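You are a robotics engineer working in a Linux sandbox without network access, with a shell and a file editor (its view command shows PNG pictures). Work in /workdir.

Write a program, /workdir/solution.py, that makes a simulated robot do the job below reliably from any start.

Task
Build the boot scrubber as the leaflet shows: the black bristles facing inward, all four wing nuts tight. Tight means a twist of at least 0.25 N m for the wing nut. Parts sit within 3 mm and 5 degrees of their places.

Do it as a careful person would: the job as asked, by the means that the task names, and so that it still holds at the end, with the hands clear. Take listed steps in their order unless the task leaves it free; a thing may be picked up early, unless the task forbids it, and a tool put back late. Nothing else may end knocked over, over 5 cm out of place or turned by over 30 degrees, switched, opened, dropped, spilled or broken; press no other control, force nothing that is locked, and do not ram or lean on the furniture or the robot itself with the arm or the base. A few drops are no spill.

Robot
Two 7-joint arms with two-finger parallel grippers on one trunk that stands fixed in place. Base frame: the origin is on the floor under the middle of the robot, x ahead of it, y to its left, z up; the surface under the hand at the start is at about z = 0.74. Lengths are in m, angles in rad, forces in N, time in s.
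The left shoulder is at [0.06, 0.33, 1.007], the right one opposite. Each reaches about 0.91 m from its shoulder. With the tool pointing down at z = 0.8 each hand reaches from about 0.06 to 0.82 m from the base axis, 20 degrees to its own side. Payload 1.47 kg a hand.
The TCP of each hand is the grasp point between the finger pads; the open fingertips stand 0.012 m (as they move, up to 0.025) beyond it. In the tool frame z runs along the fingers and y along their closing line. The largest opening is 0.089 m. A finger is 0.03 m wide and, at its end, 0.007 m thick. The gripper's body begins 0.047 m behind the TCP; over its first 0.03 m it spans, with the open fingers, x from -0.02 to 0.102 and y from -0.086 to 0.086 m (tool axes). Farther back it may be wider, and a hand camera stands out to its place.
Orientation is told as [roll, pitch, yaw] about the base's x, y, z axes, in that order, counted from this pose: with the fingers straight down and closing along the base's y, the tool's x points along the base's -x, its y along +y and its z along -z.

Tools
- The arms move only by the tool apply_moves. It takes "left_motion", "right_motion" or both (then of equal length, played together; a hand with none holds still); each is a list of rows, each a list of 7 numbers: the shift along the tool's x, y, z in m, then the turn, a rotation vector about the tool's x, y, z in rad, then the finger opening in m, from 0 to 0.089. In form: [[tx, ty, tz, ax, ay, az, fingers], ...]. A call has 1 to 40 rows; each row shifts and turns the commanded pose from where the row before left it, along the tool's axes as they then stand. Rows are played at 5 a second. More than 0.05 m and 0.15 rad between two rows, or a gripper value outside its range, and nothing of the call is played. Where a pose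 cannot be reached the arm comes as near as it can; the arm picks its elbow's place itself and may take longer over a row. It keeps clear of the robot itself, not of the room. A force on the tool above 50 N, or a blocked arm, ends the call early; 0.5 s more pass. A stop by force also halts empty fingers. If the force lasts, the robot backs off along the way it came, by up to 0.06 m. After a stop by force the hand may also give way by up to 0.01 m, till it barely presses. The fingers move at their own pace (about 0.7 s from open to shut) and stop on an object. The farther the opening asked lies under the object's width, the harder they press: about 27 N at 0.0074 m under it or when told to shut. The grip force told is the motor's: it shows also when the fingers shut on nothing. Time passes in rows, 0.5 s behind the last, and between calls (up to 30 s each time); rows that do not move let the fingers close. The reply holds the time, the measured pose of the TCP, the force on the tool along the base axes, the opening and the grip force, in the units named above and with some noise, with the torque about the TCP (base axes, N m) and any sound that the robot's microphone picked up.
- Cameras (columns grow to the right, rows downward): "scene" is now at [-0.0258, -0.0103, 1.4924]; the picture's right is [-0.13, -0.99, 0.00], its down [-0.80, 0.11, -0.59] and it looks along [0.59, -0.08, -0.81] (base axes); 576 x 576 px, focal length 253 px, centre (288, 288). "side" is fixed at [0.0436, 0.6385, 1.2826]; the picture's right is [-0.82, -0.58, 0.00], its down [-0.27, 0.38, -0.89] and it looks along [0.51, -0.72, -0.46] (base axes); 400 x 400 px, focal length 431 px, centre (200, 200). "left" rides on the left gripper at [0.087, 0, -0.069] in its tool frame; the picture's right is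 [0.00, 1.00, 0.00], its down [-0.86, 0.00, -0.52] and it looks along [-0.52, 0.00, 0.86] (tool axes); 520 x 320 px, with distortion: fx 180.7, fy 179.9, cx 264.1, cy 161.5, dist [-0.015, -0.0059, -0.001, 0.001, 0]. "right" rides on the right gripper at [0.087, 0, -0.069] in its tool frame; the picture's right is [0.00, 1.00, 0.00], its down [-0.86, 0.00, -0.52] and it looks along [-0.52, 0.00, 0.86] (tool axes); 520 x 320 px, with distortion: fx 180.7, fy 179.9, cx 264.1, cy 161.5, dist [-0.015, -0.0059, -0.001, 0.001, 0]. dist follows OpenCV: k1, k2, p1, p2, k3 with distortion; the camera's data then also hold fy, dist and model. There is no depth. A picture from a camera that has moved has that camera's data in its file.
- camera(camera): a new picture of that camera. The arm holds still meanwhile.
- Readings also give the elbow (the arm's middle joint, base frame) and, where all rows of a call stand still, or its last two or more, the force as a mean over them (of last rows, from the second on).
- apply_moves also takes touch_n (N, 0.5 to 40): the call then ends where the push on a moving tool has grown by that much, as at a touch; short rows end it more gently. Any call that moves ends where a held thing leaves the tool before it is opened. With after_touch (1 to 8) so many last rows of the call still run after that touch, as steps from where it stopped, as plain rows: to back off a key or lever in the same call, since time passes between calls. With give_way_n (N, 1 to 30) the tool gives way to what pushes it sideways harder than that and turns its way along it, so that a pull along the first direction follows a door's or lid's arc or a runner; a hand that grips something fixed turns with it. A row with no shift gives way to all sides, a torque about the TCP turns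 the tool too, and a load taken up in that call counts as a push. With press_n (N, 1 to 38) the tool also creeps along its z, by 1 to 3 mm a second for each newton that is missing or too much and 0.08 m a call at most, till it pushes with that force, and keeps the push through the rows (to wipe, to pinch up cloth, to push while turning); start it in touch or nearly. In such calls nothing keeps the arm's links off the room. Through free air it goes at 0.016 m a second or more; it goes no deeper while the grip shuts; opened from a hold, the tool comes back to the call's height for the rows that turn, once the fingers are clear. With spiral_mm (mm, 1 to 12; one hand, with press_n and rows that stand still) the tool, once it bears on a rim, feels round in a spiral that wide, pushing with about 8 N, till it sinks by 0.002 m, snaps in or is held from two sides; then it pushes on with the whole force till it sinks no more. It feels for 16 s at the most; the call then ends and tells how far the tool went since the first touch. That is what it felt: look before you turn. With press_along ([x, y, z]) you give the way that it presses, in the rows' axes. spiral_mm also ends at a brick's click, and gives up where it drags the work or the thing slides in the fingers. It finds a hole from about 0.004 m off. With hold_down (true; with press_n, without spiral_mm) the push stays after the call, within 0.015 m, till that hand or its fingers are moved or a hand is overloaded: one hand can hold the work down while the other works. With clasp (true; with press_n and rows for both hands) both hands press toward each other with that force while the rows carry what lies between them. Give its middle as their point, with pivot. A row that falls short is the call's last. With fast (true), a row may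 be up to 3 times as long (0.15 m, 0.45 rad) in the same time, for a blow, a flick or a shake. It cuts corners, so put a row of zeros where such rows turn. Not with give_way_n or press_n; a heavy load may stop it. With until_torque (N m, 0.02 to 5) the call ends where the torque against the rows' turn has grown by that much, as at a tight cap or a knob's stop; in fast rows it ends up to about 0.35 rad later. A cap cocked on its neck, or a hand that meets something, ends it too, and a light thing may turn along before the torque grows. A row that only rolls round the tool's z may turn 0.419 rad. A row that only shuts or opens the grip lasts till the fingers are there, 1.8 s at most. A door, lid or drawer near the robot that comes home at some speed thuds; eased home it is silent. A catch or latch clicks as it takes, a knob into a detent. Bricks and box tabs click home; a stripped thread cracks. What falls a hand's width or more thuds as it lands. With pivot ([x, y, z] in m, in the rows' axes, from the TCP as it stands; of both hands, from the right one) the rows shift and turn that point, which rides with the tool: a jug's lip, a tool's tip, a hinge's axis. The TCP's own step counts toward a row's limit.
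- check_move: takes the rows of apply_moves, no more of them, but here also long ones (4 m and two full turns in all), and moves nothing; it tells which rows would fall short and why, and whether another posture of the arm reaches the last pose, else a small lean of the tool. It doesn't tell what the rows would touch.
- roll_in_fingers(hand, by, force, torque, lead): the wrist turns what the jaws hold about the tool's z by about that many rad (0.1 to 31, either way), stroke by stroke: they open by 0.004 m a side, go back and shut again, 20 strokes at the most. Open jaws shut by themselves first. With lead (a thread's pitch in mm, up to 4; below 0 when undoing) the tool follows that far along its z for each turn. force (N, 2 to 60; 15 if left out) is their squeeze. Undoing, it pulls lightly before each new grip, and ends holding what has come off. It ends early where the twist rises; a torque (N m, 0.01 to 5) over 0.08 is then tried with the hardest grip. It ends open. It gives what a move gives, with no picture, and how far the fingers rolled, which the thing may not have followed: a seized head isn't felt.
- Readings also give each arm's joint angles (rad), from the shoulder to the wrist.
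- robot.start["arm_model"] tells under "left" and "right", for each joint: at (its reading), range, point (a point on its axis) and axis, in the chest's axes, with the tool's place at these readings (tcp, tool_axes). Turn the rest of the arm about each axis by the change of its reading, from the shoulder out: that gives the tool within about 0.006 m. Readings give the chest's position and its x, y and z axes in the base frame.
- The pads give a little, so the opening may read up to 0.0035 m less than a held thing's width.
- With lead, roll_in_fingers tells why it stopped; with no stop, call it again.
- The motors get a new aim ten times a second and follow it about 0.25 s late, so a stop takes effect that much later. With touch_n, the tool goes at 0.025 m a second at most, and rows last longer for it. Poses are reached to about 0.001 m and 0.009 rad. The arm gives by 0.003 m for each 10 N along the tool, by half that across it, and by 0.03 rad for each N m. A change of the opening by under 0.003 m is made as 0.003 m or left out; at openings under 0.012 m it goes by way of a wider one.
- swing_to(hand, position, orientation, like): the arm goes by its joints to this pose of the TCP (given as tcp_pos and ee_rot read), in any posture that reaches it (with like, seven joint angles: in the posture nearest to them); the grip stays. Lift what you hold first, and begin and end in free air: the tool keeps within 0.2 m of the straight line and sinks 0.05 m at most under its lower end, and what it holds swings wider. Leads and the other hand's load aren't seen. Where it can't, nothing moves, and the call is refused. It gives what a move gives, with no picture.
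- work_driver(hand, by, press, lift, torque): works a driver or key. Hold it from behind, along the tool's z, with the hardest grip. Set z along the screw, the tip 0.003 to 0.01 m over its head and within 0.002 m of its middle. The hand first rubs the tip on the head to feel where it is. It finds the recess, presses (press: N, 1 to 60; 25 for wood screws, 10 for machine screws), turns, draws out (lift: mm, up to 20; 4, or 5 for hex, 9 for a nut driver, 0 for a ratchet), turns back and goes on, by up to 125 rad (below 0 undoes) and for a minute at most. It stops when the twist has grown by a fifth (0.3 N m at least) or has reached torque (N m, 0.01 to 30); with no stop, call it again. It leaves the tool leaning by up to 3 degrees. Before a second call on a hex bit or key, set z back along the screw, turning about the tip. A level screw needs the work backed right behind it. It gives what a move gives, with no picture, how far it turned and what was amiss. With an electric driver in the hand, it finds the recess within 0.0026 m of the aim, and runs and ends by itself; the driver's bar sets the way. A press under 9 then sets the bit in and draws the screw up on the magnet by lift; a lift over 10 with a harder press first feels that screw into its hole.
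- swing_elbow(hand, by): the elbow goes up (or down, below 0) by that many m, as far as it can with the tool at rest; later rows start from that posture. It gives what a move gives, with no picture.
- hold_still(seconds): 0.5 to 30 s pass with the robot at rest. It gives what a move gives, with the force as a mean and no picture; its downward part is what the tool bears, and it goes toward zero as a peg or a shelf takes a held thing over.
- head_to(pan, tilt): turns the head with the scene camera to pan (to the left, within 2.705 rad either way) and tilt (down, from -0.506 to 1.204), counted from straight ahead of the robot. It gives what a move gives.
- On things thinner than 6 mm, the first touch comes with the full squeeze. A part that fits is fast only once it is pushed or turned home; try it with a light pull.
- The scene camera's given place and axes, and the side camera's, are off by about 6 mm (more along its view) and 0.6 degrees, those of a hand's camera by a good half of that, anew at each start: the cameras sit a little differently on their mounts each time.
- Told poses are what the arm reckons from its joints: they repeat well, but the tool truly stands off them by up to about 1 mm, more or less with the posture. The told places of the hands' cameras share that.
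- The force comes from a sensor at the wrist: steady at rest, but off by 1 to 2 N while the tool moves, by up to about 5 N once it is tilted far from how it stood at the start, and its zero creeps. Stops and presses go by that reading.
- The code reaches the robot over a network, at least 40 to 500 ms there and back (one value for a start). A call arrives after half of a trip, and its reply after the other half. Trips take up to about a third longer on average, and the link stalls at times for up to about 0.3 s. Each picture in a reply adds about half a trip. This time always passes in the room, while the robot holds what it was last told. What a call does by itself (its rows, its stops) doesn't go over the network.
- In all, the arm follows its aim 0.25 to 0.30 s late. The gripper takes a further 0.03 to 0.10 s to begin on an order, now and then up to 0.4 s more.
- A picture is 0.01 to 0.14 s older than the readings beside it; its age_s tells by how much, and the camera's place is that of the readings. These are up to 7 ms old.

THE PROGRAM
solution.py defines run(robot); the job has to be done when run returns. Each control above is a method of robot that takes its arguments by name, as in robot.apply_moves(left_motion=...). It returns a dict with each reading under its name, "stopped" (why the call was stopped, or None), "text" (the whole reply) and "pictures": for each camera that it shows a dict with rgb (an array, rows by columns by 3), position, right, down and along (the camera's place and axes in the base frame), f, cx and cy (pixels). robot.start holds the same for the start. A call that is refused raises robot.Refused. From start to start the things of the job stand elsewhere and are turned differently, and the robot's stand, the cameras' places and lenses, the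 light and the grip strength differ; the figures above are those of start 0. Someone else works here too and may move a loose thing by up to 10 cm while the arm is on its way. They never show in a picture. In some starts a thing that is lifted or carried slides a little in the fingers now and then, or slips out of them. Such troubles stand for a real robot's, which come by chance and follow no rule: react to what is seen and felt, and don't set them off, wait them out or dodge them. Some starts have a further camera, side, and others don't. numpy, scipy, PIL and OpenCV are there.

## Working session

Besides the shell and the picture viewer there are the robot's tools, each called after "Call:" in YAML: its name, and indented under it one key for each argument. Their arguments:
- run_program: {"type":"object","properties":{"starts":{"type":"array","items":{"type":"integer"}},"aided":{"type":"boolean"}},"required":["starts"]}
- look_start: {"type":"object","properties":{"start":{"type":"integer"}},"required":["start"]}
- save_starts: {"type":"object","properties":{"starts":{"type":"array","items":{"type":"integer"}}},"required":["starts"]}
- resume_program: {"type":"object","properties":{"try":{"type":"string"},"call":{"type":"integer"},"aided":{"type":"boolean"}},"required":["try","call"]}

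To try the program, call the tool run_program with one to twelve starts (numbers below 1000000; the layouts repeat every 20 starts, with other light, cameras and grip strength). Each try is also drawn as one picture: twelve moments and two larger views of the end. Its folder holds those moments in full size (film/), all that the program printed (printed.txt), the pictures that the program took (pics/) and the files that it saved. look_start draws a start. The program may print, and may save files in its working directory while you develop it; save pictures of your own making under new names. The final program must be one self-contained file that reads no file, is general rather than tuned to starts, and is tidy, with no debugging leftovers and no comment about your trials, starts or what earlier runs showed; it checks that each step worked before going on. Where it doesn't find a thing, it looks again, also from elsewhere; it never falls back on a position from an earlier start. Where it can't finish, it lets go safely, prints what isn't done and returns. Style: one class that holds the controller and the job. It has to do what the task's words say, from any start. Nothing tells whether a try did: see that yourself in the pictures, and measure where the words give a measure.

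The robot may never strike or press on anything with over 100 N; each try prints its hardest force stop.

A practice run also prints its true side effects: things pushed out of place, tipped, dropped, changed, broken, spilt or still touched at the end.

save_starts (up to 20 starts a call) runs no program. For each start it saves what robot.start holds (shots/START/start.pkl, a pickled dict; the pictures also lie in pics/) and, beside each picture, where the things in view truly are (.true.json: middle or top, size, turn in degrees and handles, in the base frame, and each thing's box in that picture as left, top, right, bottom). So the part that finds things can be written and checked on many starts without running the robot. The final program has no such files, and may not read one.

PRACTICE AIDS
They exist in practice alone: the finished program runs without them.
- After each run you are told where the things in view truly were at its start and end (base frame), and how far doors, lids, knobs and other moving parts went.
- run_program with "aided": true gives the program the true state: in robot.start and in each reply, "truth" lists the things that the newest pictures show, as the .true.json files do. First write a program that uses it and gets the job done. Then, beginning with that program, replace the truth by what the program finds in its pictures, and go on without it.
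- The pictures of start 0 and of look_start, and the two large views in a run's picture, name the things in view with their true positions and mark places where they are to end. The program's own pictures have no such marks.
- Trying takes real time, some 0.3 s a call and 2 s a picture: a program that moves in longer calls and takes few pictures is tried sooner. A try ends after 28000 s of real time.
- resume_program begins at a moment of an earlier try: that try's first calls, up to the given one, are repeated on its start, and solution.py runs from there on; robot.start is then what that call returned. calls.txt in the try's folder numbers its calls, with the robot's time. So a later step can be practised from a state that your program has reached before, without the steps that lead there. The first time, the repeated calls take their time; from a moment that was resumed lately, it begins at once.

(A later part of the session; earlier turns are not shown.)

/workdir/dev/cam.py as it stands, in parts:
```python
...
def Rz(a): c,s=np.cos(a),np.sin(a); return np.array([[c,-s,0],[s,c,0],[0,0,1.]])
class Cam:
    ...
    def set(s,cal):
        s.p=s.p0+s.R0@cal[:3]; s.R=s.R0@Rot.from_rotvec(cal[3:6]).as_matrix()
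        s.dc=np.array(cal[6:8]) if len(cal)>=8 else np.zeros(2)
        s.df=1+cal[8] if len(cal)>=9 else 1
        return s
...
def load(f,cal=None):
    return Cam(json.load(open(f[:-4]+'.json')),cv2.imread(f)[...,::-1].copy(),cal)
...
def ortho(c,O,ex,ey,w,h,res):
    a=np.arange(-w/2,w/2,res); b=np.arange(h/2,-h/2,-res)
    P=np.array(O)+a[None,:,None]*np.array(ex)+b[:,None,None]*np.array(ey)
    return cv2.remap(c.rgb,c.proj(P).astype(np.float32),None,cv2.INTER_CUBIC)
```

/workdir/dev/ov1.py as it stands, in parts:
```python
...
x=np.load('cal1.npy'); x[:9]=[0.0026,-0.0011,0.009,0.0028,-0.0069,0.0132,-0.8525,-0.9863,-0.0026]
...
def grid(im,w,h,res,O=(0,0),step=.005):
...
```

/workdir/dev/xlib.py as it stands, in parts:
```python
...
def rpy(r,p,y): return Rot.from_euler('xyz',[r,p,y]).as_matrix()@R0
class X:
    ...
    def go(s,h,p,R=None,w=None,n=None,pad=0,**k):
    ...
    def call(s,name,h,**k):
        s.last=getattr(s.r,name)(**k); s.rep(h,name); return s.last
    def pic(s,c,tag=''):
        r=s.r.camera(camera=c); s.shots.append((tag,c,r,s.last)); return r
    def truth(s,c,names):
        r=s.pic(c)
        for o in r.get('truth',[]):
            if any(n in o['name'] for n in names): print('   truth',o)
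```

View /workdir/view/a.png

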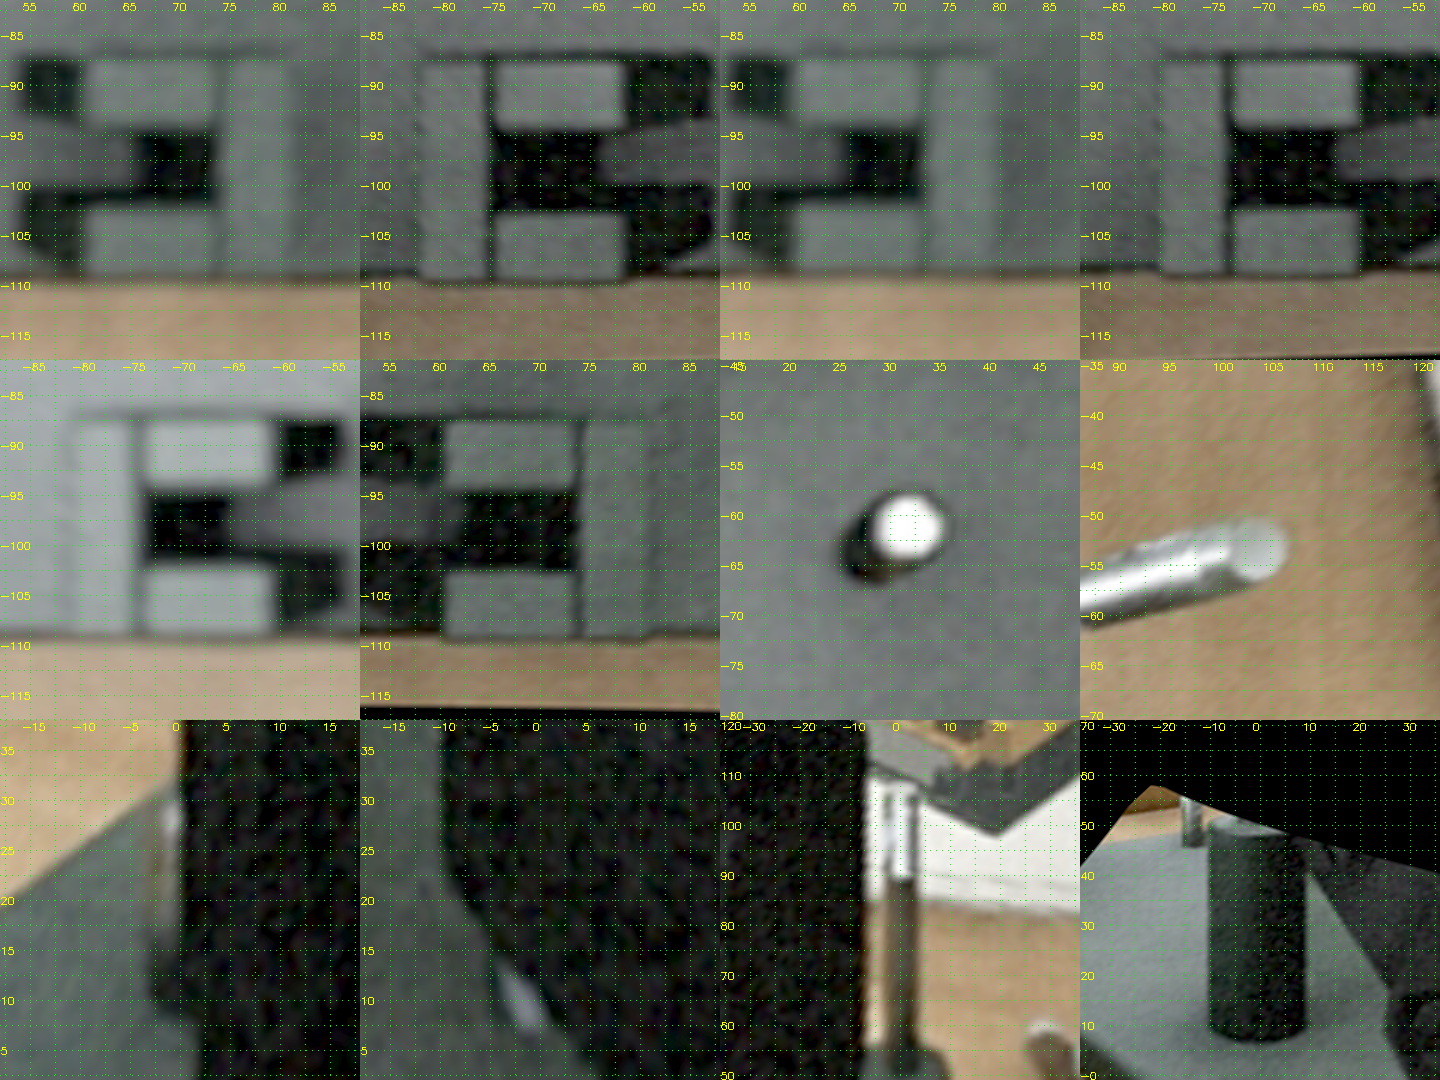

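```bash
cd /workdir/dev; cat > ov3.py <<'E'
from ov1 import *
y=np.load('cal1l.npy')
P3='../runs/003_start0/pics/'
L=lambda i:load(P3+f'{i:03d}_left.png',y[:9]); Rr=lambda i:load(P+f'{i:03d}_right.png',x[:9]); R3=lambda i:load(P3+f'{i:03d}_right.png',x[:9])
out=[]
def top(c,FF,RR,o,z,w=.036): out.append(grid(ortho(c,FF+RR@[o[0],o[1],z],RR[:,0],RR[:,1],w,w,w/360)[:360,:360],w,w,w/360,o,step=.0025 if w<.05 else .005))
def side(c,FF,RR,o,z,w=.036):
    O=FF+RR@[o[0],o[1],z]
    out.append(grid(ortho(c,O,RR[:,0],[0,0,1],w,w,w/360)[:360,:360],w,w,w/360,(o[0],z),step=.0025 if w<.05 else .005))
S=np.array([.565,.186,.74]); RS=Rz(np.radians(-85))
top(L(38),S,RS,(0,-.075),.018,.06); top(L(41),S,RS,(0,-.075),.018,.06); top(L(46),S,RS,(0,.075),.018,.06); top(R3(55),np.array([.552,-.247,.74]),Rz(np.radians(98)),(0,.075),.018,.06)
S=np.array([.574,.291,.74]); RS=Rz(np.radians(-78))
top(L(41),S,RS,(-.01,-.065),.04,.06);top(L(43),S,RS,(-.01,-.065),.04,.06);top(L(46),S,RS,(-.01,.065),.04,.06);top(L(41),S,RS,(0,0),.034,.12)
N=np.array([.343,-.233,.74]); RN=Rz(np.radians(-80))
top(Rr(72),N,RN,(0,0),.010,.048);top(Rr(70),N,RN,(0,0),.010,.048);top(Rr(83),N,RN,(0,0),.010,.048);top(Rr(72),N,RN,(0,0),.021,.048)
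side(Rr(68),N,RN,(0,-.002),.01,.048); side(R3(59),N,RN,(0,-.002),.01,.048)
N=np.array([.347,-.342,.74]); RN=Rz(np.radians(59))
side(R3(59),N,RN,(0,.002),.01,.048); side(Rr(68),N,RN,(0,.002),.01,.048)
cv2.imwrite('../view/a.png',np.vstack([np.hstack(out[i:i+4]) for i in range(0,len(out),4)])[...,::-1])
E
python3 ov3.py
```

```text
(no output)
```

View /workdir/view/a.png

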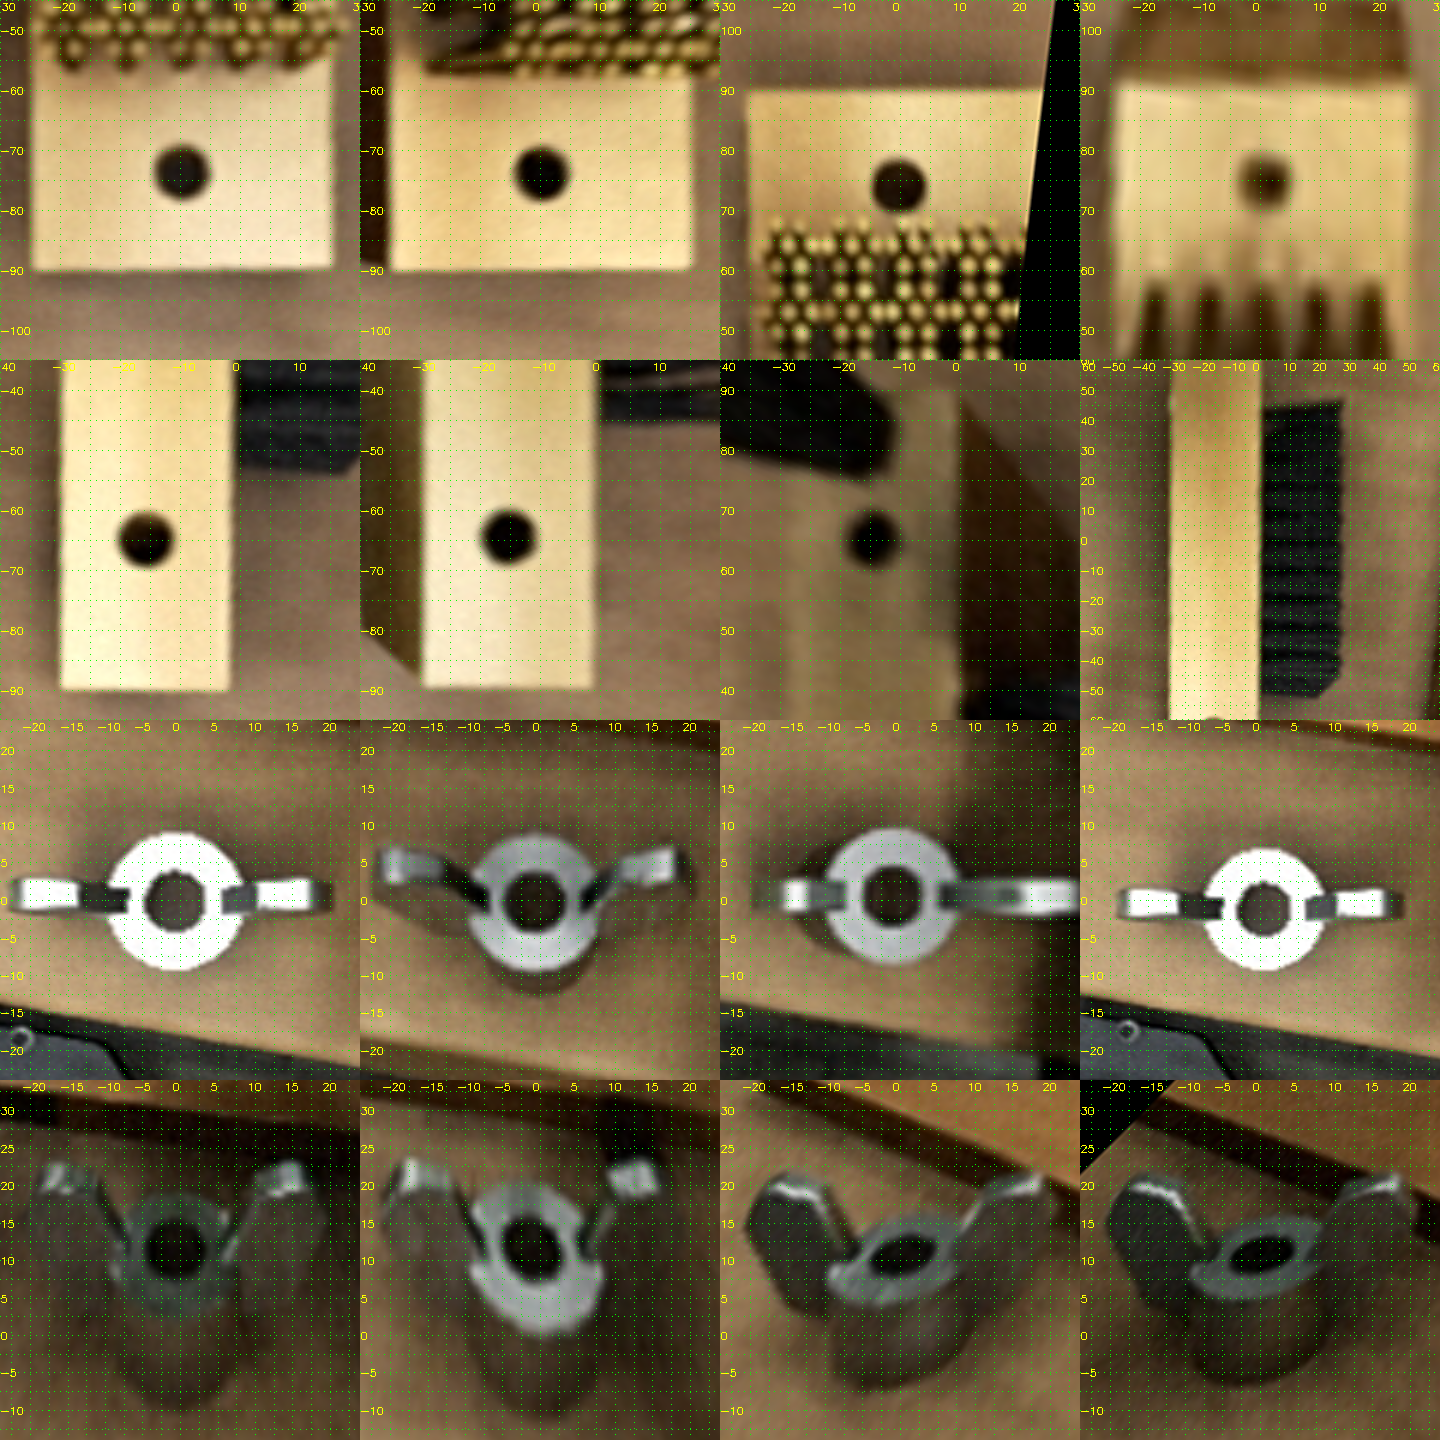

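```bash
cd /workdir; cat > solution.py <<'E'
import sys; sys.path.insert(0,'/workdir/dev')
from xlib import *
def run(robot):
    x=X(robot); h='right'
    x.go('left',[.35,.4,1.05],rpy(0,0,0))
    N=np.array([.343,-.233,0])+Rz(np.radians(-80))@[-.0008,0,0]
    y=np.radians(10-180)
    x.go(h,N+[0,0,.9],rpy(0,0,-1.5),w=.054); x.go(h,N+[0,0,.82],rpy(0,0,y)); x.pic(h)
    x.go(h,N+[0,0,.7697],pad=1); x.pic(h); x.go(h,N+[0,0,.7697],w=.03,pad=3); x.pic(h)
    x.go(h,N+[0,0,.9]); x.pic(h)
    S=np.array([.4808,-.0533,0])+Rz(-.0225)@[-.104,-.0525,0]
    x.go(h,S+[0,0,.9],rpy(0,0,-1.5),pad=1); x.pic(h)
    x.go(h,S+[0,0,.9],rpy(0,0,-.3),pad=1); x.pic(h)
    x.go(h,S+[0,0,.882],pad=1); x.pic(h)
    x.go(h,S+[0,0,.868],n=14,touch_n=3); print(x.last['text']); x.pic(h)
    for k in range(4):
        x.call('apply_moves',h,right_motion=[[0,0,0,0,0,np.pi/8,.03]]*4,press_n=4,until_torque=.3); x.pic(h)
        if k==0: print(x.last['text'])
        if k==1:
            x.call('apply_moves',h,right_motion=[[0,0,0,0,0,0,.052]]); x.pic(h)
            x.call('apply_moves',h,right_motion=[[0,0,0,0,0,-np.pi/8,.052]]*8); x.pic(h)
            x.call('apply_moves',h,right_motion=[[0,0,0,0,0,0,.03]])
    x.truth(h,['nut'])
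    pickle.dump(x.shots,open('shots.pkl','wb'))
E
```

```text
(no output)
```

Call:
run_program:
  starts: [0]
  aided: true

```text
start 0: the program ran to its end; ended at 41 s after 32 calls; force stops 0; side effects: ws nut2 is still touched; picture: runs/005_start0/film.png
truly, at the start (base frame, m): scrubber frame middle [0.481, -0.053, 0.794], turned -1.0 degrees; sole brush middle [0.565, 0.186, 0.761], turned -85.0 degrees; side brush middle [0.574, 0.291, 0.76], turned -78.0 degrees; sole brush middle [0.552, -0.247, 0.761], turned 98.0 degrees; side brush middle [0.693, -0.387, 0.76], turned -120.0 degrees; mud bar middle [0.392, 0.214, 0.766], turned -101.0 degrees; wing nut middle [0.663, -0.006, 0.751], turned -67.0 degrees; wing nut middle [0.347, -0.342, 0.751], turned 59.0 degrees; wing nut middle [0.343, -0.233, 0.751], turned -80.0 degrees; wing nut middle [0.408, -0.5, 0.751], turned 67.0 degrees; slotted rest middle [0.392, 0.214, 0.748], turned -101.0 degrees; peg board middle [0.399, -0.305, 0.748], turned -90.0 degrees; scrubber leaflet middle [0.837, 0.055, 0.873], turned -79.0 degrees
truly, at the end (base frame, m): scrubber frame middle [0.481, -0.053, 0.794], turned -1.0 degrees; sole brush middle [0.565, 0.186, 0.761], turned -85.0 degrees; side brush middle [0.574, 0.291, 0.76], turned -78.0 degrees; sole brush middle [0.552, -0.247, 0.761], turned 98.0 degrees; side brush middle [0.693, -0.387, 0.76], turned -120.0 degrees; mud bar middle [0.392, 0.214, 0.766], turned -101.0 degrees; wing nut middle [0.663, -0.006, 0.751], turned -67.0 degrees; wing nut middle [0.347, -0.342, 0.751], turned 59.0 degrees; wing nut middle [0.375, -0.104, 0.849], turned 73.0 degrees; wing nut middle [0.408, -0.5, 0.751], turned 67.0 degrees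; peg board middle [0.399, -0.305, 0.748], turned -90.0 degrees; slotted rest middle [0.392, 0.214, 0.748], turned -101.0 degrees
along as the tool got
apply_moves t=27.7 r [ 0.3744 -0.104   0.8689] err [-1.  -0.7 -6.6] [   -3.     2. -1567.] F [-2.2, -1.3, 1.4] T [-0.03, 0.07, 0.03] w 0.0409 26.8 q7 -0.641  {}
t: 27.7
left_tcp_pos: [0.35, 0.4001, 1.0504]
left_ee_rot: [0.0, 0.0, 0.0]
left_force: [-0.1, 0.1, 0.0]
left_wrist_torque: [-0.02, -0.02, 0.01]
left_width: 0.0889
left_grip_force: 0.1
left_joint angles: [0.518, -0.754, -0.525, 2.337, -0.353, 1.492, -2.993]
left_elbow: [-0.073, 0.4361, 1.252]
right_tcp_pos: [0.3744, -0.104, 0.8689]
right_ee_rot: [-0.005, -0.003, -1.869]
right_force: [-2.2, -1.3, 1.4]
right_wrist_torque: [-0.03, 0.07, 0.03]
right_width: 0.0409
right_grip_force: 26.8
right_joint angles: [0.707, -0.122, -0.086, 2.48, -0.012, 0.789, -0.641]
right_elbow: [0.0748, -0.3232, 1.304]
right joints allow a turn about the tool's z of: [3.665, -2.443]
chest position: [0.0, 0.0, 1.0071]
chest axes: [[1.0, 0.0, 0.0001], [0.0, 1.0, 0.0], [-0.0001, 0.0, 1.0]]
head pan, tilt: [-0.133, 0.937]
apply_moves t=29.8 r [ 0.3743 -0.1038  0.8685] err [-1.1 -0.5 -7. ] [   -2.    -3. -3140.] F [-4.8, -3.3, 4.1] T [0.0, 0.03, 0.04] w 0.0409 27.1 q7 0.915  {}
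apply_moves t=31.7 r [ 0.3744 -0.1038  0.8686] err [-1.  -0.5 -6.9] [  -0.    0. 3140.] F [-0.1, 0.1, 0.0] T [-0.02, -0.01, 0.0] w 0.0522 0.1 q7 0.918  {}
apply_moves t=34.5 r [ 0.3755 -0.1037  0.8679] err [ 0.1 -0.4 -7.6] [ 2. -1.  3.] F [0.1, -0.1, -0.2] T [0.01, 0.02, 0.0] w 0.0522 0.0 q7 -2.204  {}
apply_moves t=36.0 r [ 0.3754 -0.1041  0.8681] err [ 0.  -0.8 -7.4] [1. 2. 0.] F [-0.8, -2.2, 0.7] T [0.0, 0.01, 0.0] w 0.0409 26.8 q7 -2.199  {}
apply_moves t=37.7 r [ 0.3743 -0.1046  0.8675] err [-1.1 -1.3 -8. ] [   -3.    -2. -1562.] F [-3.8, -4.2, 3.5] T [-0.01, 0.01, 0.05] w 0.0409 27.2 q7 -0.653  {}
apply_moves t=39.8 r [ 0.3738 -0.1036  0.8673] err [-1.6 -0.3 -8.2] [   -6.    -5. -3136.] F [-6.1, -3.8, 4.5] T [0.0, 0.01, 0.04] w 0.0409 26.5 q7 0.902  {}
   truth {'name': 'wing nut', 'centre': [0.663, -0.006, 0.751], 'size': [0.041, 0.018, 0.021], 'yaw': -67.0, 'tilt': 0, 'foot_top_z': [0.74, 0.761]}
   truth {'name': 'wing nut', 'centre': [0.347, -0.342, 0.751], 'size': [0.041, 0.018, 0.021], 'yaw': 59.0, 'tilt': 0, 'foot_top_z': [0.74, 0.761]}
   truth {'name': 'wing nut', 'centre': [0.375, -0.104, 0.849], 'size': [0.041, 0.018, 0.021], 'yaw': 73.0, 'tilt': 0, 'foot_top_z': [0.838, 0.86]}
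   truth {'name': 'wing nut', 'centre': [0.408, -0.5, 0.751], 'size': [0.041, 0.018, 0.021], 'yaw': 67.0, 'tilt': 0, 'foot_top_z': [0.74, 0.761]}
```

```bash
cd /workdir; grep -v '^left\|^right\|^chest\|^head' runs/005_start0/printed.txt | cut -c1-170 | head -16; P=runs/005_start0/pics; cat > dev/crop.py <<'E'
import sys,cv2,numpy as np
# crop.py out cols scale x0 y0 x1 y1 files   (rotated 180)
out=sys.argv[1]; cols=int(sys.argv[2]); sc=float(sys.argv[3]); x0,y0,x1,y1=map(int,sys.argv[4:8]); ims=[]
for f in sys.argv[8:]:
    im=cv2.imread(f)[y0:y1,x0:x1][::-1,::-1]; im=cv2.resize(im,None,fx=sc,fy=sc,interpolation=cv2.INTER_CUBIC)
    cv2.putText(im,f.split('/')[-1][:-4],(3,14),0,.5,(0,255,255),1); ims.append(im)
H,W=ims[0].shape[:2]; rows=-(-len(ims)//cols); M=np.zeros((rows*H,cols*W,3),np.uint8)
for k,i in enumerate(ims): M[k//cols*H:k//cols*H+H,k%cols*W:k%cols*W+W]=i
cv2.imwrite(out,M)
E
python3 dev/crop.py view/a.png 5 2.5 200 120 330 250 $(ls $P/*_right.png | tail -n +2)
```

```text
go t=2.7 l [0.3498 0.4006 1.0502] err [-0.2  0.6  0.2] [-2.  0.  0.] F [0.2, 0.1, 0.0] T [-0.02, 0.02, 0.01] w 0.0889 0.2 q7 -2.995  {}
go t=5.7 r [ 0.3422 -0.2324  0.8997] err [-0.7 -0.2 -0.3] [-4.  5.  3.] F [0.3, 0.1, 0.1] T [-0.02, 0.05, 0.0] w 0.0539 0.1 q7 -1.15  {}
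go t=8.7 r [ 0.343  -0.2327  0.8195] err [ 0.1 -0.5 -0.5] [-4.  3.  2.] F [0.0, 0.1, 0.1] T [-0.02, 0.01, 0.01] w 0.0539 0.0 q7 0.18  {}
go t=10.4 r [ 0.3425 -0.2326  0.7693] err [-0.4 -0.4 -0.4] [-4.  3.  3.] F [0.0, 0.0, 0.0] T [0.0, 0.0, 0.01] w 0.0539 0.1 q7 0.171  {}
go t=12.6 r [ 0.3425 -0.2326  0.7695] err [-0.4 -0.4 -0.2] [-4.  3.  3.] F [0.2, 0.2, 0.1] T [-0.01, 0.02, 0.0] w 0.0409 26.4 q7 0.171  {}
go t=14.5 r [ 0.3421 -0.2323  0.8998] err [-0.8 -0.1 -0.2] [-4.  3.  3.] F [0.1, -0.2, -0.2] T [0.03, 0.01, 0.01] w 0.0409 26.7 q7 0.197  {}
go t=18.1 r [ 0.3757 -0.1031  0.8999] err [ 0.1  0.3 -0.1] [-2. -0. -1.] F [-0.1, 0.0, -0.5] T [0.0, -0.03, 0.0] w 0.0409 26.7 q7 -0.991  {}
go t=21.2 r [ 0.3755 -0.1035  0.8996] err [-0.1 -0.1 -0.4] [-1. -2.  0.] F [-0.1, 0.1, -0.3] T [-0.02, -0.01, 0.01] w 0.0409 26.8 q7 -2.176  {}
go t=22.8 r [ 0.3753 -0.1034  0.8818] err [-0.3  0.  -0.2] [-1. -2. -2.] F [0.0, 0.3, -0.2] T [-0.04, 0.0, 0.01] w 0.0409 26.9 q7 -2.18  {}
go t=25.6 r [ 0.3754 -0.1033  0.8755] err [-0.2  0.1  7.5] [-3. -1. -2.] F [0.1, -0.1, -0.4] T [0.01, 0.03, 0.0] w 0.0409 26.9 q7 -2.183 stopped in row 9 (right hand): th
t: 25.6
stopped in row 9 (right hand): the force on the tool changed by as much as was asked; the commanded pose now lies on the row's line, as far along as the tool got
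apply_moves t=27.7 r [ 0.3744 -0.104   0.8689] err [-1.  -0.7 -6.6] [   -3.     2. -1567.] F [-2.2, -1.3, 1.4] T [-0.03, 0.07, 0.03] w 0.0409 26.8 q7 -0.641  {}
t: 27.7
apply_moves t=29.8 r [ 0.3743 -0.1038  0.8685] err [-1.1 -0.5 -7. ] [   -2.    -3. -3140.] F [-4.8, -3.3, 4.1] T [0.0, 0.03, 0.04] w 0.0409 27.1 q7 0.915  {}
apply_moves t=31.7 r [ 0.3744 -0.1038  0.8686] err [-1.  -0.5 -6.9] [  -0.    0. 3140.] F [-0.1, 0.1, 0.0] T [-0.02, -0.01, 0.0] w 0.0522 0.1 q7 0.918  {}
```

View /workdir/view/a.png

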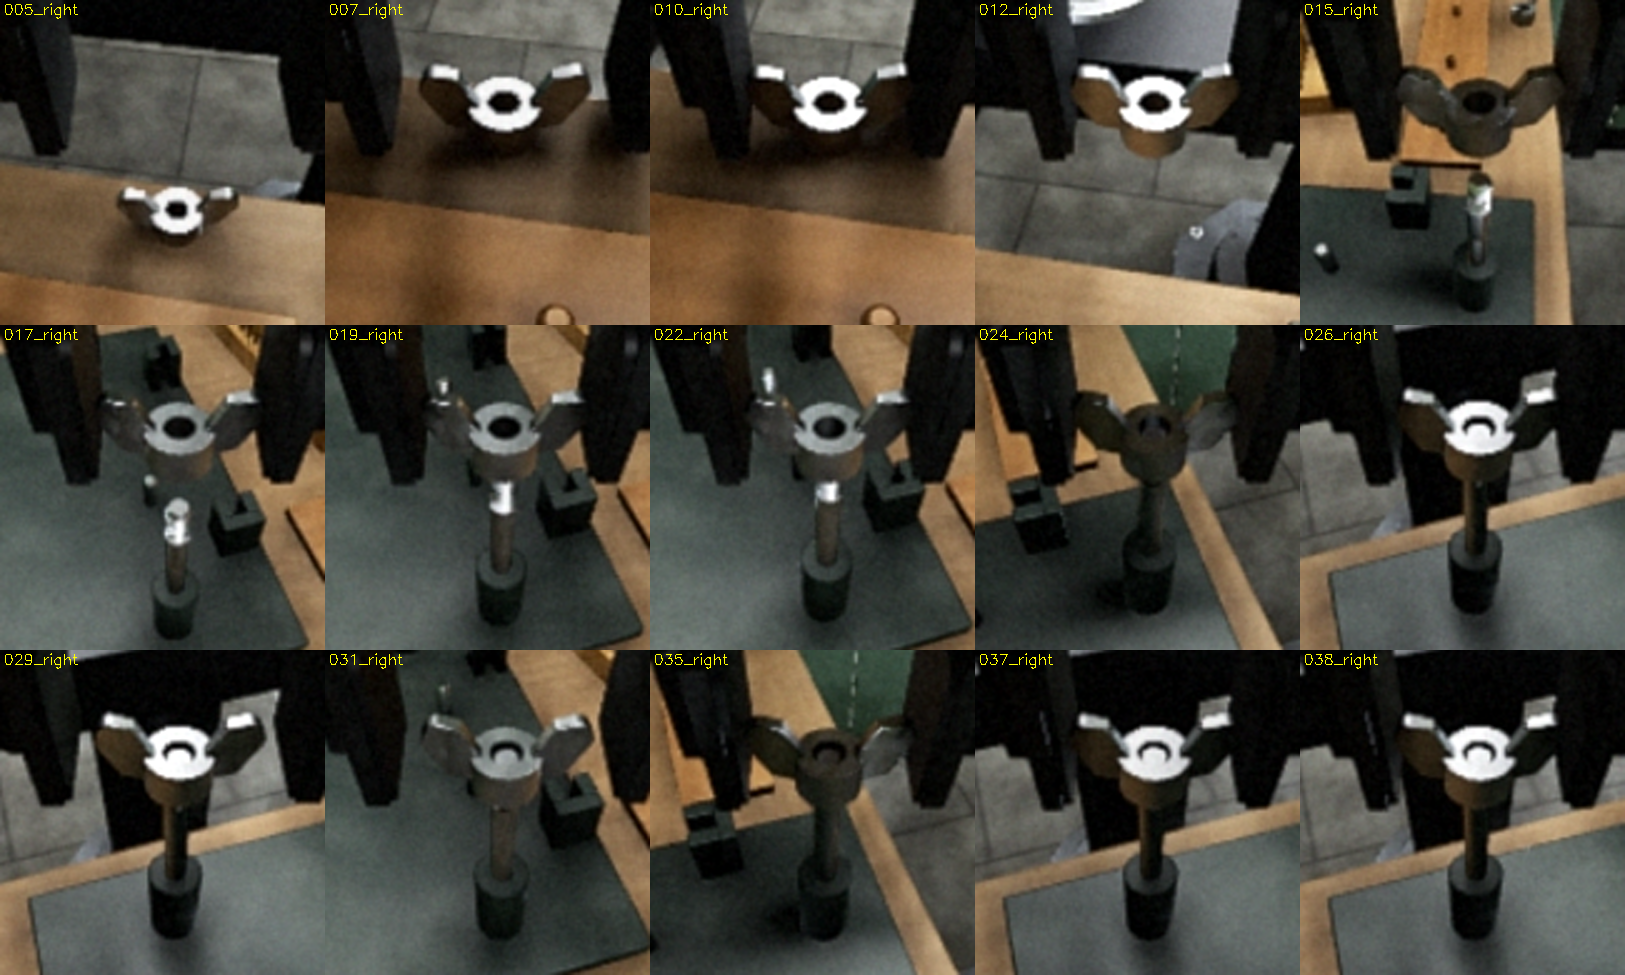

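```bash
cd /workdir/dev; cat > lf.py <<'E'
import json,glob,numpy as np
from cam import *
for s in range(20):
    T={}
    for c in('scene','left','right','side'):
        for o in json.load(open(f'../shots/{s}/pics/000_{c}.true.json'))['things']: T[o['name']]=o
    l=T.get('scrubber leaflet'); f=T['scrubber frame']
    print(s,f['centre'][:2],l and (l['centre'][:2],l['yaw']),set(T)-{'scrubber frame','scrubber leaflet','sole brush','side brush','mud bar','wing nut','peg board','slotted rest'})
out=[]
for s in(0,10,14,11):
    c=load(f'../shots/{s}/pics/000_scene.png')
    for z in(.74,0):
        im=ortho(c,[.6,0,z],[0,-1,0],[1,0,0],2.4,1.6,.006)
        for k in range(-12,13,2): im[::4,min(399,int((k*.1+1.2)/.006))]=(255,0,0) if k%10==0 else (0,255,0)
        for k in range(0,15,2): im[min(266,int((1.4-k*.1)/.006)),::4]=(255,0,0) if k%10==0 else (0,255,0)
        out.append((255*(im/255)**.6).astype(np.uint8))
cv2.imwrite('../view/a.png',np.vstack([np.hstack(out[0::2]),np.hstack(out[1::2])])[...,::-1])
E
python3 lf.py
```

```text
0 [0.481, -0.053] ([0.837, 0.055], -79.0) set()
1 [0.516, -0.056] None set()
2 [0.483, 0.077] None set()
3 [0.45, 0.029] ([0.745, 0.061], -80.0) set()
4 [0.442, 0.019] None set()
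5 [0.434, 0.049] None set()
6 [0.561, 0.03] None set()
7 [0.59, 0.027] None set()
8 [0.423, 0.005] ([0.699, -0.008], -92.0) set()
9 [0.488, 0.031] ([0.747, -0.081], -86.0) set()
10 [0.394, 0.133] ([0.678, 0.027], -95.0) set()
11 [0.639, 0.086] None set()
12 [0.479, -0.041] ([0.749, -0.065], -92.0) set()
13 [0.411, 0.08] ([0.779, 0.064], -100.0) set()
14 [0.405, -0.081] ([0.777, -0.034], -88.0) set()
15 [0.546, 0.072] None set()
16 [0.501, 0.034] None set()
17 [0.505, 0.084] None set()
18 [0.544, 0.041] None set()
19 [0.507, -0.007] None set()
```

View /workdir/view/a.png

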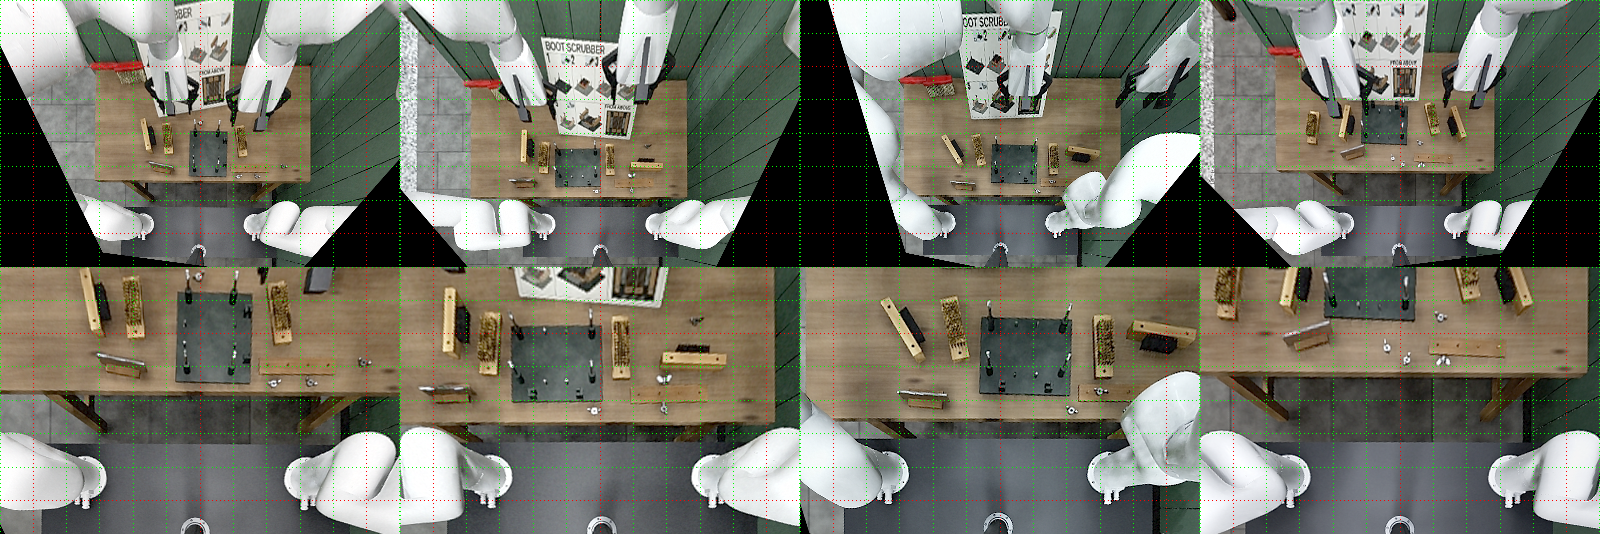

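```bash
cd /workdir; cat > dev/mlib.py <<'E'
import numpy as np, pickle, time
from scipy.spatial.transform import Rotation as Rot
np.set_printoptions(precision=4,suppress=True,linewidth=160)
R0=np.diag([-1.,1,-1]); SIDE={'left':1,'right':-1}
def axes(yaw,pitch=0,roll=0): return Rot.from_euler('xyz',[roll,pitch,yaw]).as_matrix()@R0
def wrap(a): return (a+np.pi)%(2*np.pi)-np.pi
def sh(h): return np.array([.06,.33*SIDE[h],1.007])
def heading(h,p): d=p-sh(h); return np.arctan2(d[1],d[0])
class M:
    def __init__(s,robot):
        s.r=robot; s.last=robot.start; s.shots=[]; s.w={h:.089 for h in SIDE}; s.cmd={}
        for h in SIDE: s.sync(h)
    def sync(s,h):
        r,p,y=s.last[h+'_ee_rot']; s.cmd[h]=np.array([*s.last[h+'_tcp_pos'],y,p,r])
    def wrist(s,h):
        w=SIDE[h]*(s.cmd[h][3]-heading(h,s.cmd[h][:3])); q=s.last[h+'_joint angles'][6]+np.pi
        return q+wrap(w-q)
    def yaw(s,h,p,w): return heading(h,np.array(p))+SIDE[h]*w
    def rows(s,h,p,yaw,pitch=0):
        a=s.cmd[h]; b=np.array([*p,yaw,pitch,0]); w0=s.wrist(h); w1=(SIDE[h]*(yaw-heading(h,b[:3]))+.1)%(2*np.pi)-.1
        n=int(max(1,np.ceil(np.linalg.norm(b[:3]-a[:3])/.04),np.ceil(np.hypot(abs(w1-w0)+abs(heading(h,a[:3])-heading(h,b[:3])),pitch-a[4])/.135)))
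        out=[];p0,Ra=a[:3],axes(*a[3:])
        y0=heading(h,a[:3])+SIDE[h]*w0; y1=heading(h,b[:3])+SIDE[h]*w1
        for t in np.arange(1,n+1)/n:
            c=a+(b-a)*t; Rb=axes(y0+(y1-y0)*t,c[4],c[5])
            out.append([float(v) for v in(*(Ra.T@(c[:3]-p0)),*Rot.from_matrix(Ra.T@Rb).as_rotvec(),s.w[h])]); p0,Ra=c[:3],Rb
        return out,b
    def go(s,h,p,yaw,pitch=0,pad=1):
        rows,b=s.rows(h,p,yaw,pitch); rows+=[[0]*6+[s.w[h]]]*pad
        for i in range(0,len(rows),40):
            s.last=s.r.apply_moves(**{h+'_motion':rows[i:i+40]})
        L=s.last; e=np.array(L[h+'_tcp_pos'])-b[:3]; ey=wrap(L[h+'_ee_rot'][2]-yaw); s.cmd[h]=b
        bad=L['stopped'] or np.linalg.norm(e)>.003 or abs(ey)>.02
        print('go',h[0],b[:4],'r%.3f w%.2f'%(np.linalg.norm((b[:3]-sh(h))[:2]),s.wrist(h)),L[h+'_joint angles'],L[h+'_elbow'],('SHORT',e,ey,L['text'].split('\n')[1]) if bad else '')
        if bad: s.sync(h)
    def pic(s,c,tag=''):
        r=s.r.camera(camera=c); s.shots.append(dict(tag=tag,cam=c,pic=r['pictures'][c],truth=r.get('truth'),read={k:v for k,v in s.last.items() if k not in('pictures','truth','arm_model','text')})); return r
def clip(h,p,m=.012):
    p=np.array(p,float); d=(p-sh(h))[:2]; R=np.sqrt(.6489**2-(p[2]+.247-1.007)**2)+.076-m; r=np.linalg.norm(d)
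    if r>R: p[:2]=sh(h)[:2]+d*R/r
    if r<.24: p[:2]=sh(h)[:2]+d*.24/r
    return p
E
cat > solution.py <<'E'
import sys; sys.path.insert(0,'/workdir/dev')
from mlib import *
def run(robot):
    x=M(robot); T=robot.start['truth']
    def park(h):
        p=[.24,.48*SIDE[h],1.05]; x.go(h,p,x.yaw(h,p,.9))
    for h in('left','right') if robot.start['left_tcp_pos'][1]>0 else('right','left'): park(h)
    x.last=robot.head_to(pan=0,tilt=.95)
    T=x.pic('scene','scene')['truth']
    F=np.array([o for o in T if o['name']=='scrubber frame'][0]['centre'])
    rows,_=x.rows('left',[.9,-.2,.9],0); print(robot.check_move(left_motion=rows)); rows,_=x.rows('left',[.5,.2,.9],0);print(robot.check_move(left_motion=rows))
    for h in SIDE:
        for w,z,off in((1,1.0,.05),(2.3,.95,.0),(3.8,.95,.05),(5.3,.93,.07)):
            y=x.yaw(h,F,w); p=clip(h,[F[0]+off*np.cos(y),F[1]+off*np.sin(y),z]); x.go(h,p,y); x.pic(h,'cal')
        mine=[o for o in T if (o['centre'][1]>F[1]+.1)==(h=='left')]
        p=clip(h,[F[0],F[1]+.3*SIDE[h],1.0]); x.go(h,p,x.yaw(h,p,1)); x.pic(h,'survey')
        for o in mine:
            c=np.array(o['centre']); n=o['name']
            if 'brush' in n or 'bar' in n:
                y=np.radians(o['yaw'])+(np.pi/2 if 'brush' in n else 0)
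                w=(SIDE[h]*(y-heading(h,c))-.5)%np.pi+.5; y=x.yaw(h,c,w)
                p=clip(h,[c[0]+.03*np.cos(y),c[1]+.03*np.sin(y),.9]); x.go(h,p,y); x.pic(h,n)
            if 'nut' in n:
                for w,off in((1,.087),(2.4,.03))+(((3.8,.05),(5.2,.04)) if o['tilt']>10 else()):
                    y=x.yaw(h,c,w); p=clip(h,[c[0]+off*np.cos(y),c[1]+off*np.sin(y),.9])
                    x.go(h,p,y,pad=0)
                    if np.linalg.norm((p-F)[:2])>.27 : x.go(h,[p[0],p[1],.815],y); x.pic(h,n); x.go(h,p,y,pad=0)
                    else: x.go(h,[p[0],p[1],.875],y); x.pic(h,n)
        x.go(h,clip(h,[*x.cmd[h][:2],.95]),x.cmd[h][3],pad=0); park(h)
    pickle.dump(x.shots,open('shots.pkl','wb'))
E
```

```text
(no output)
```

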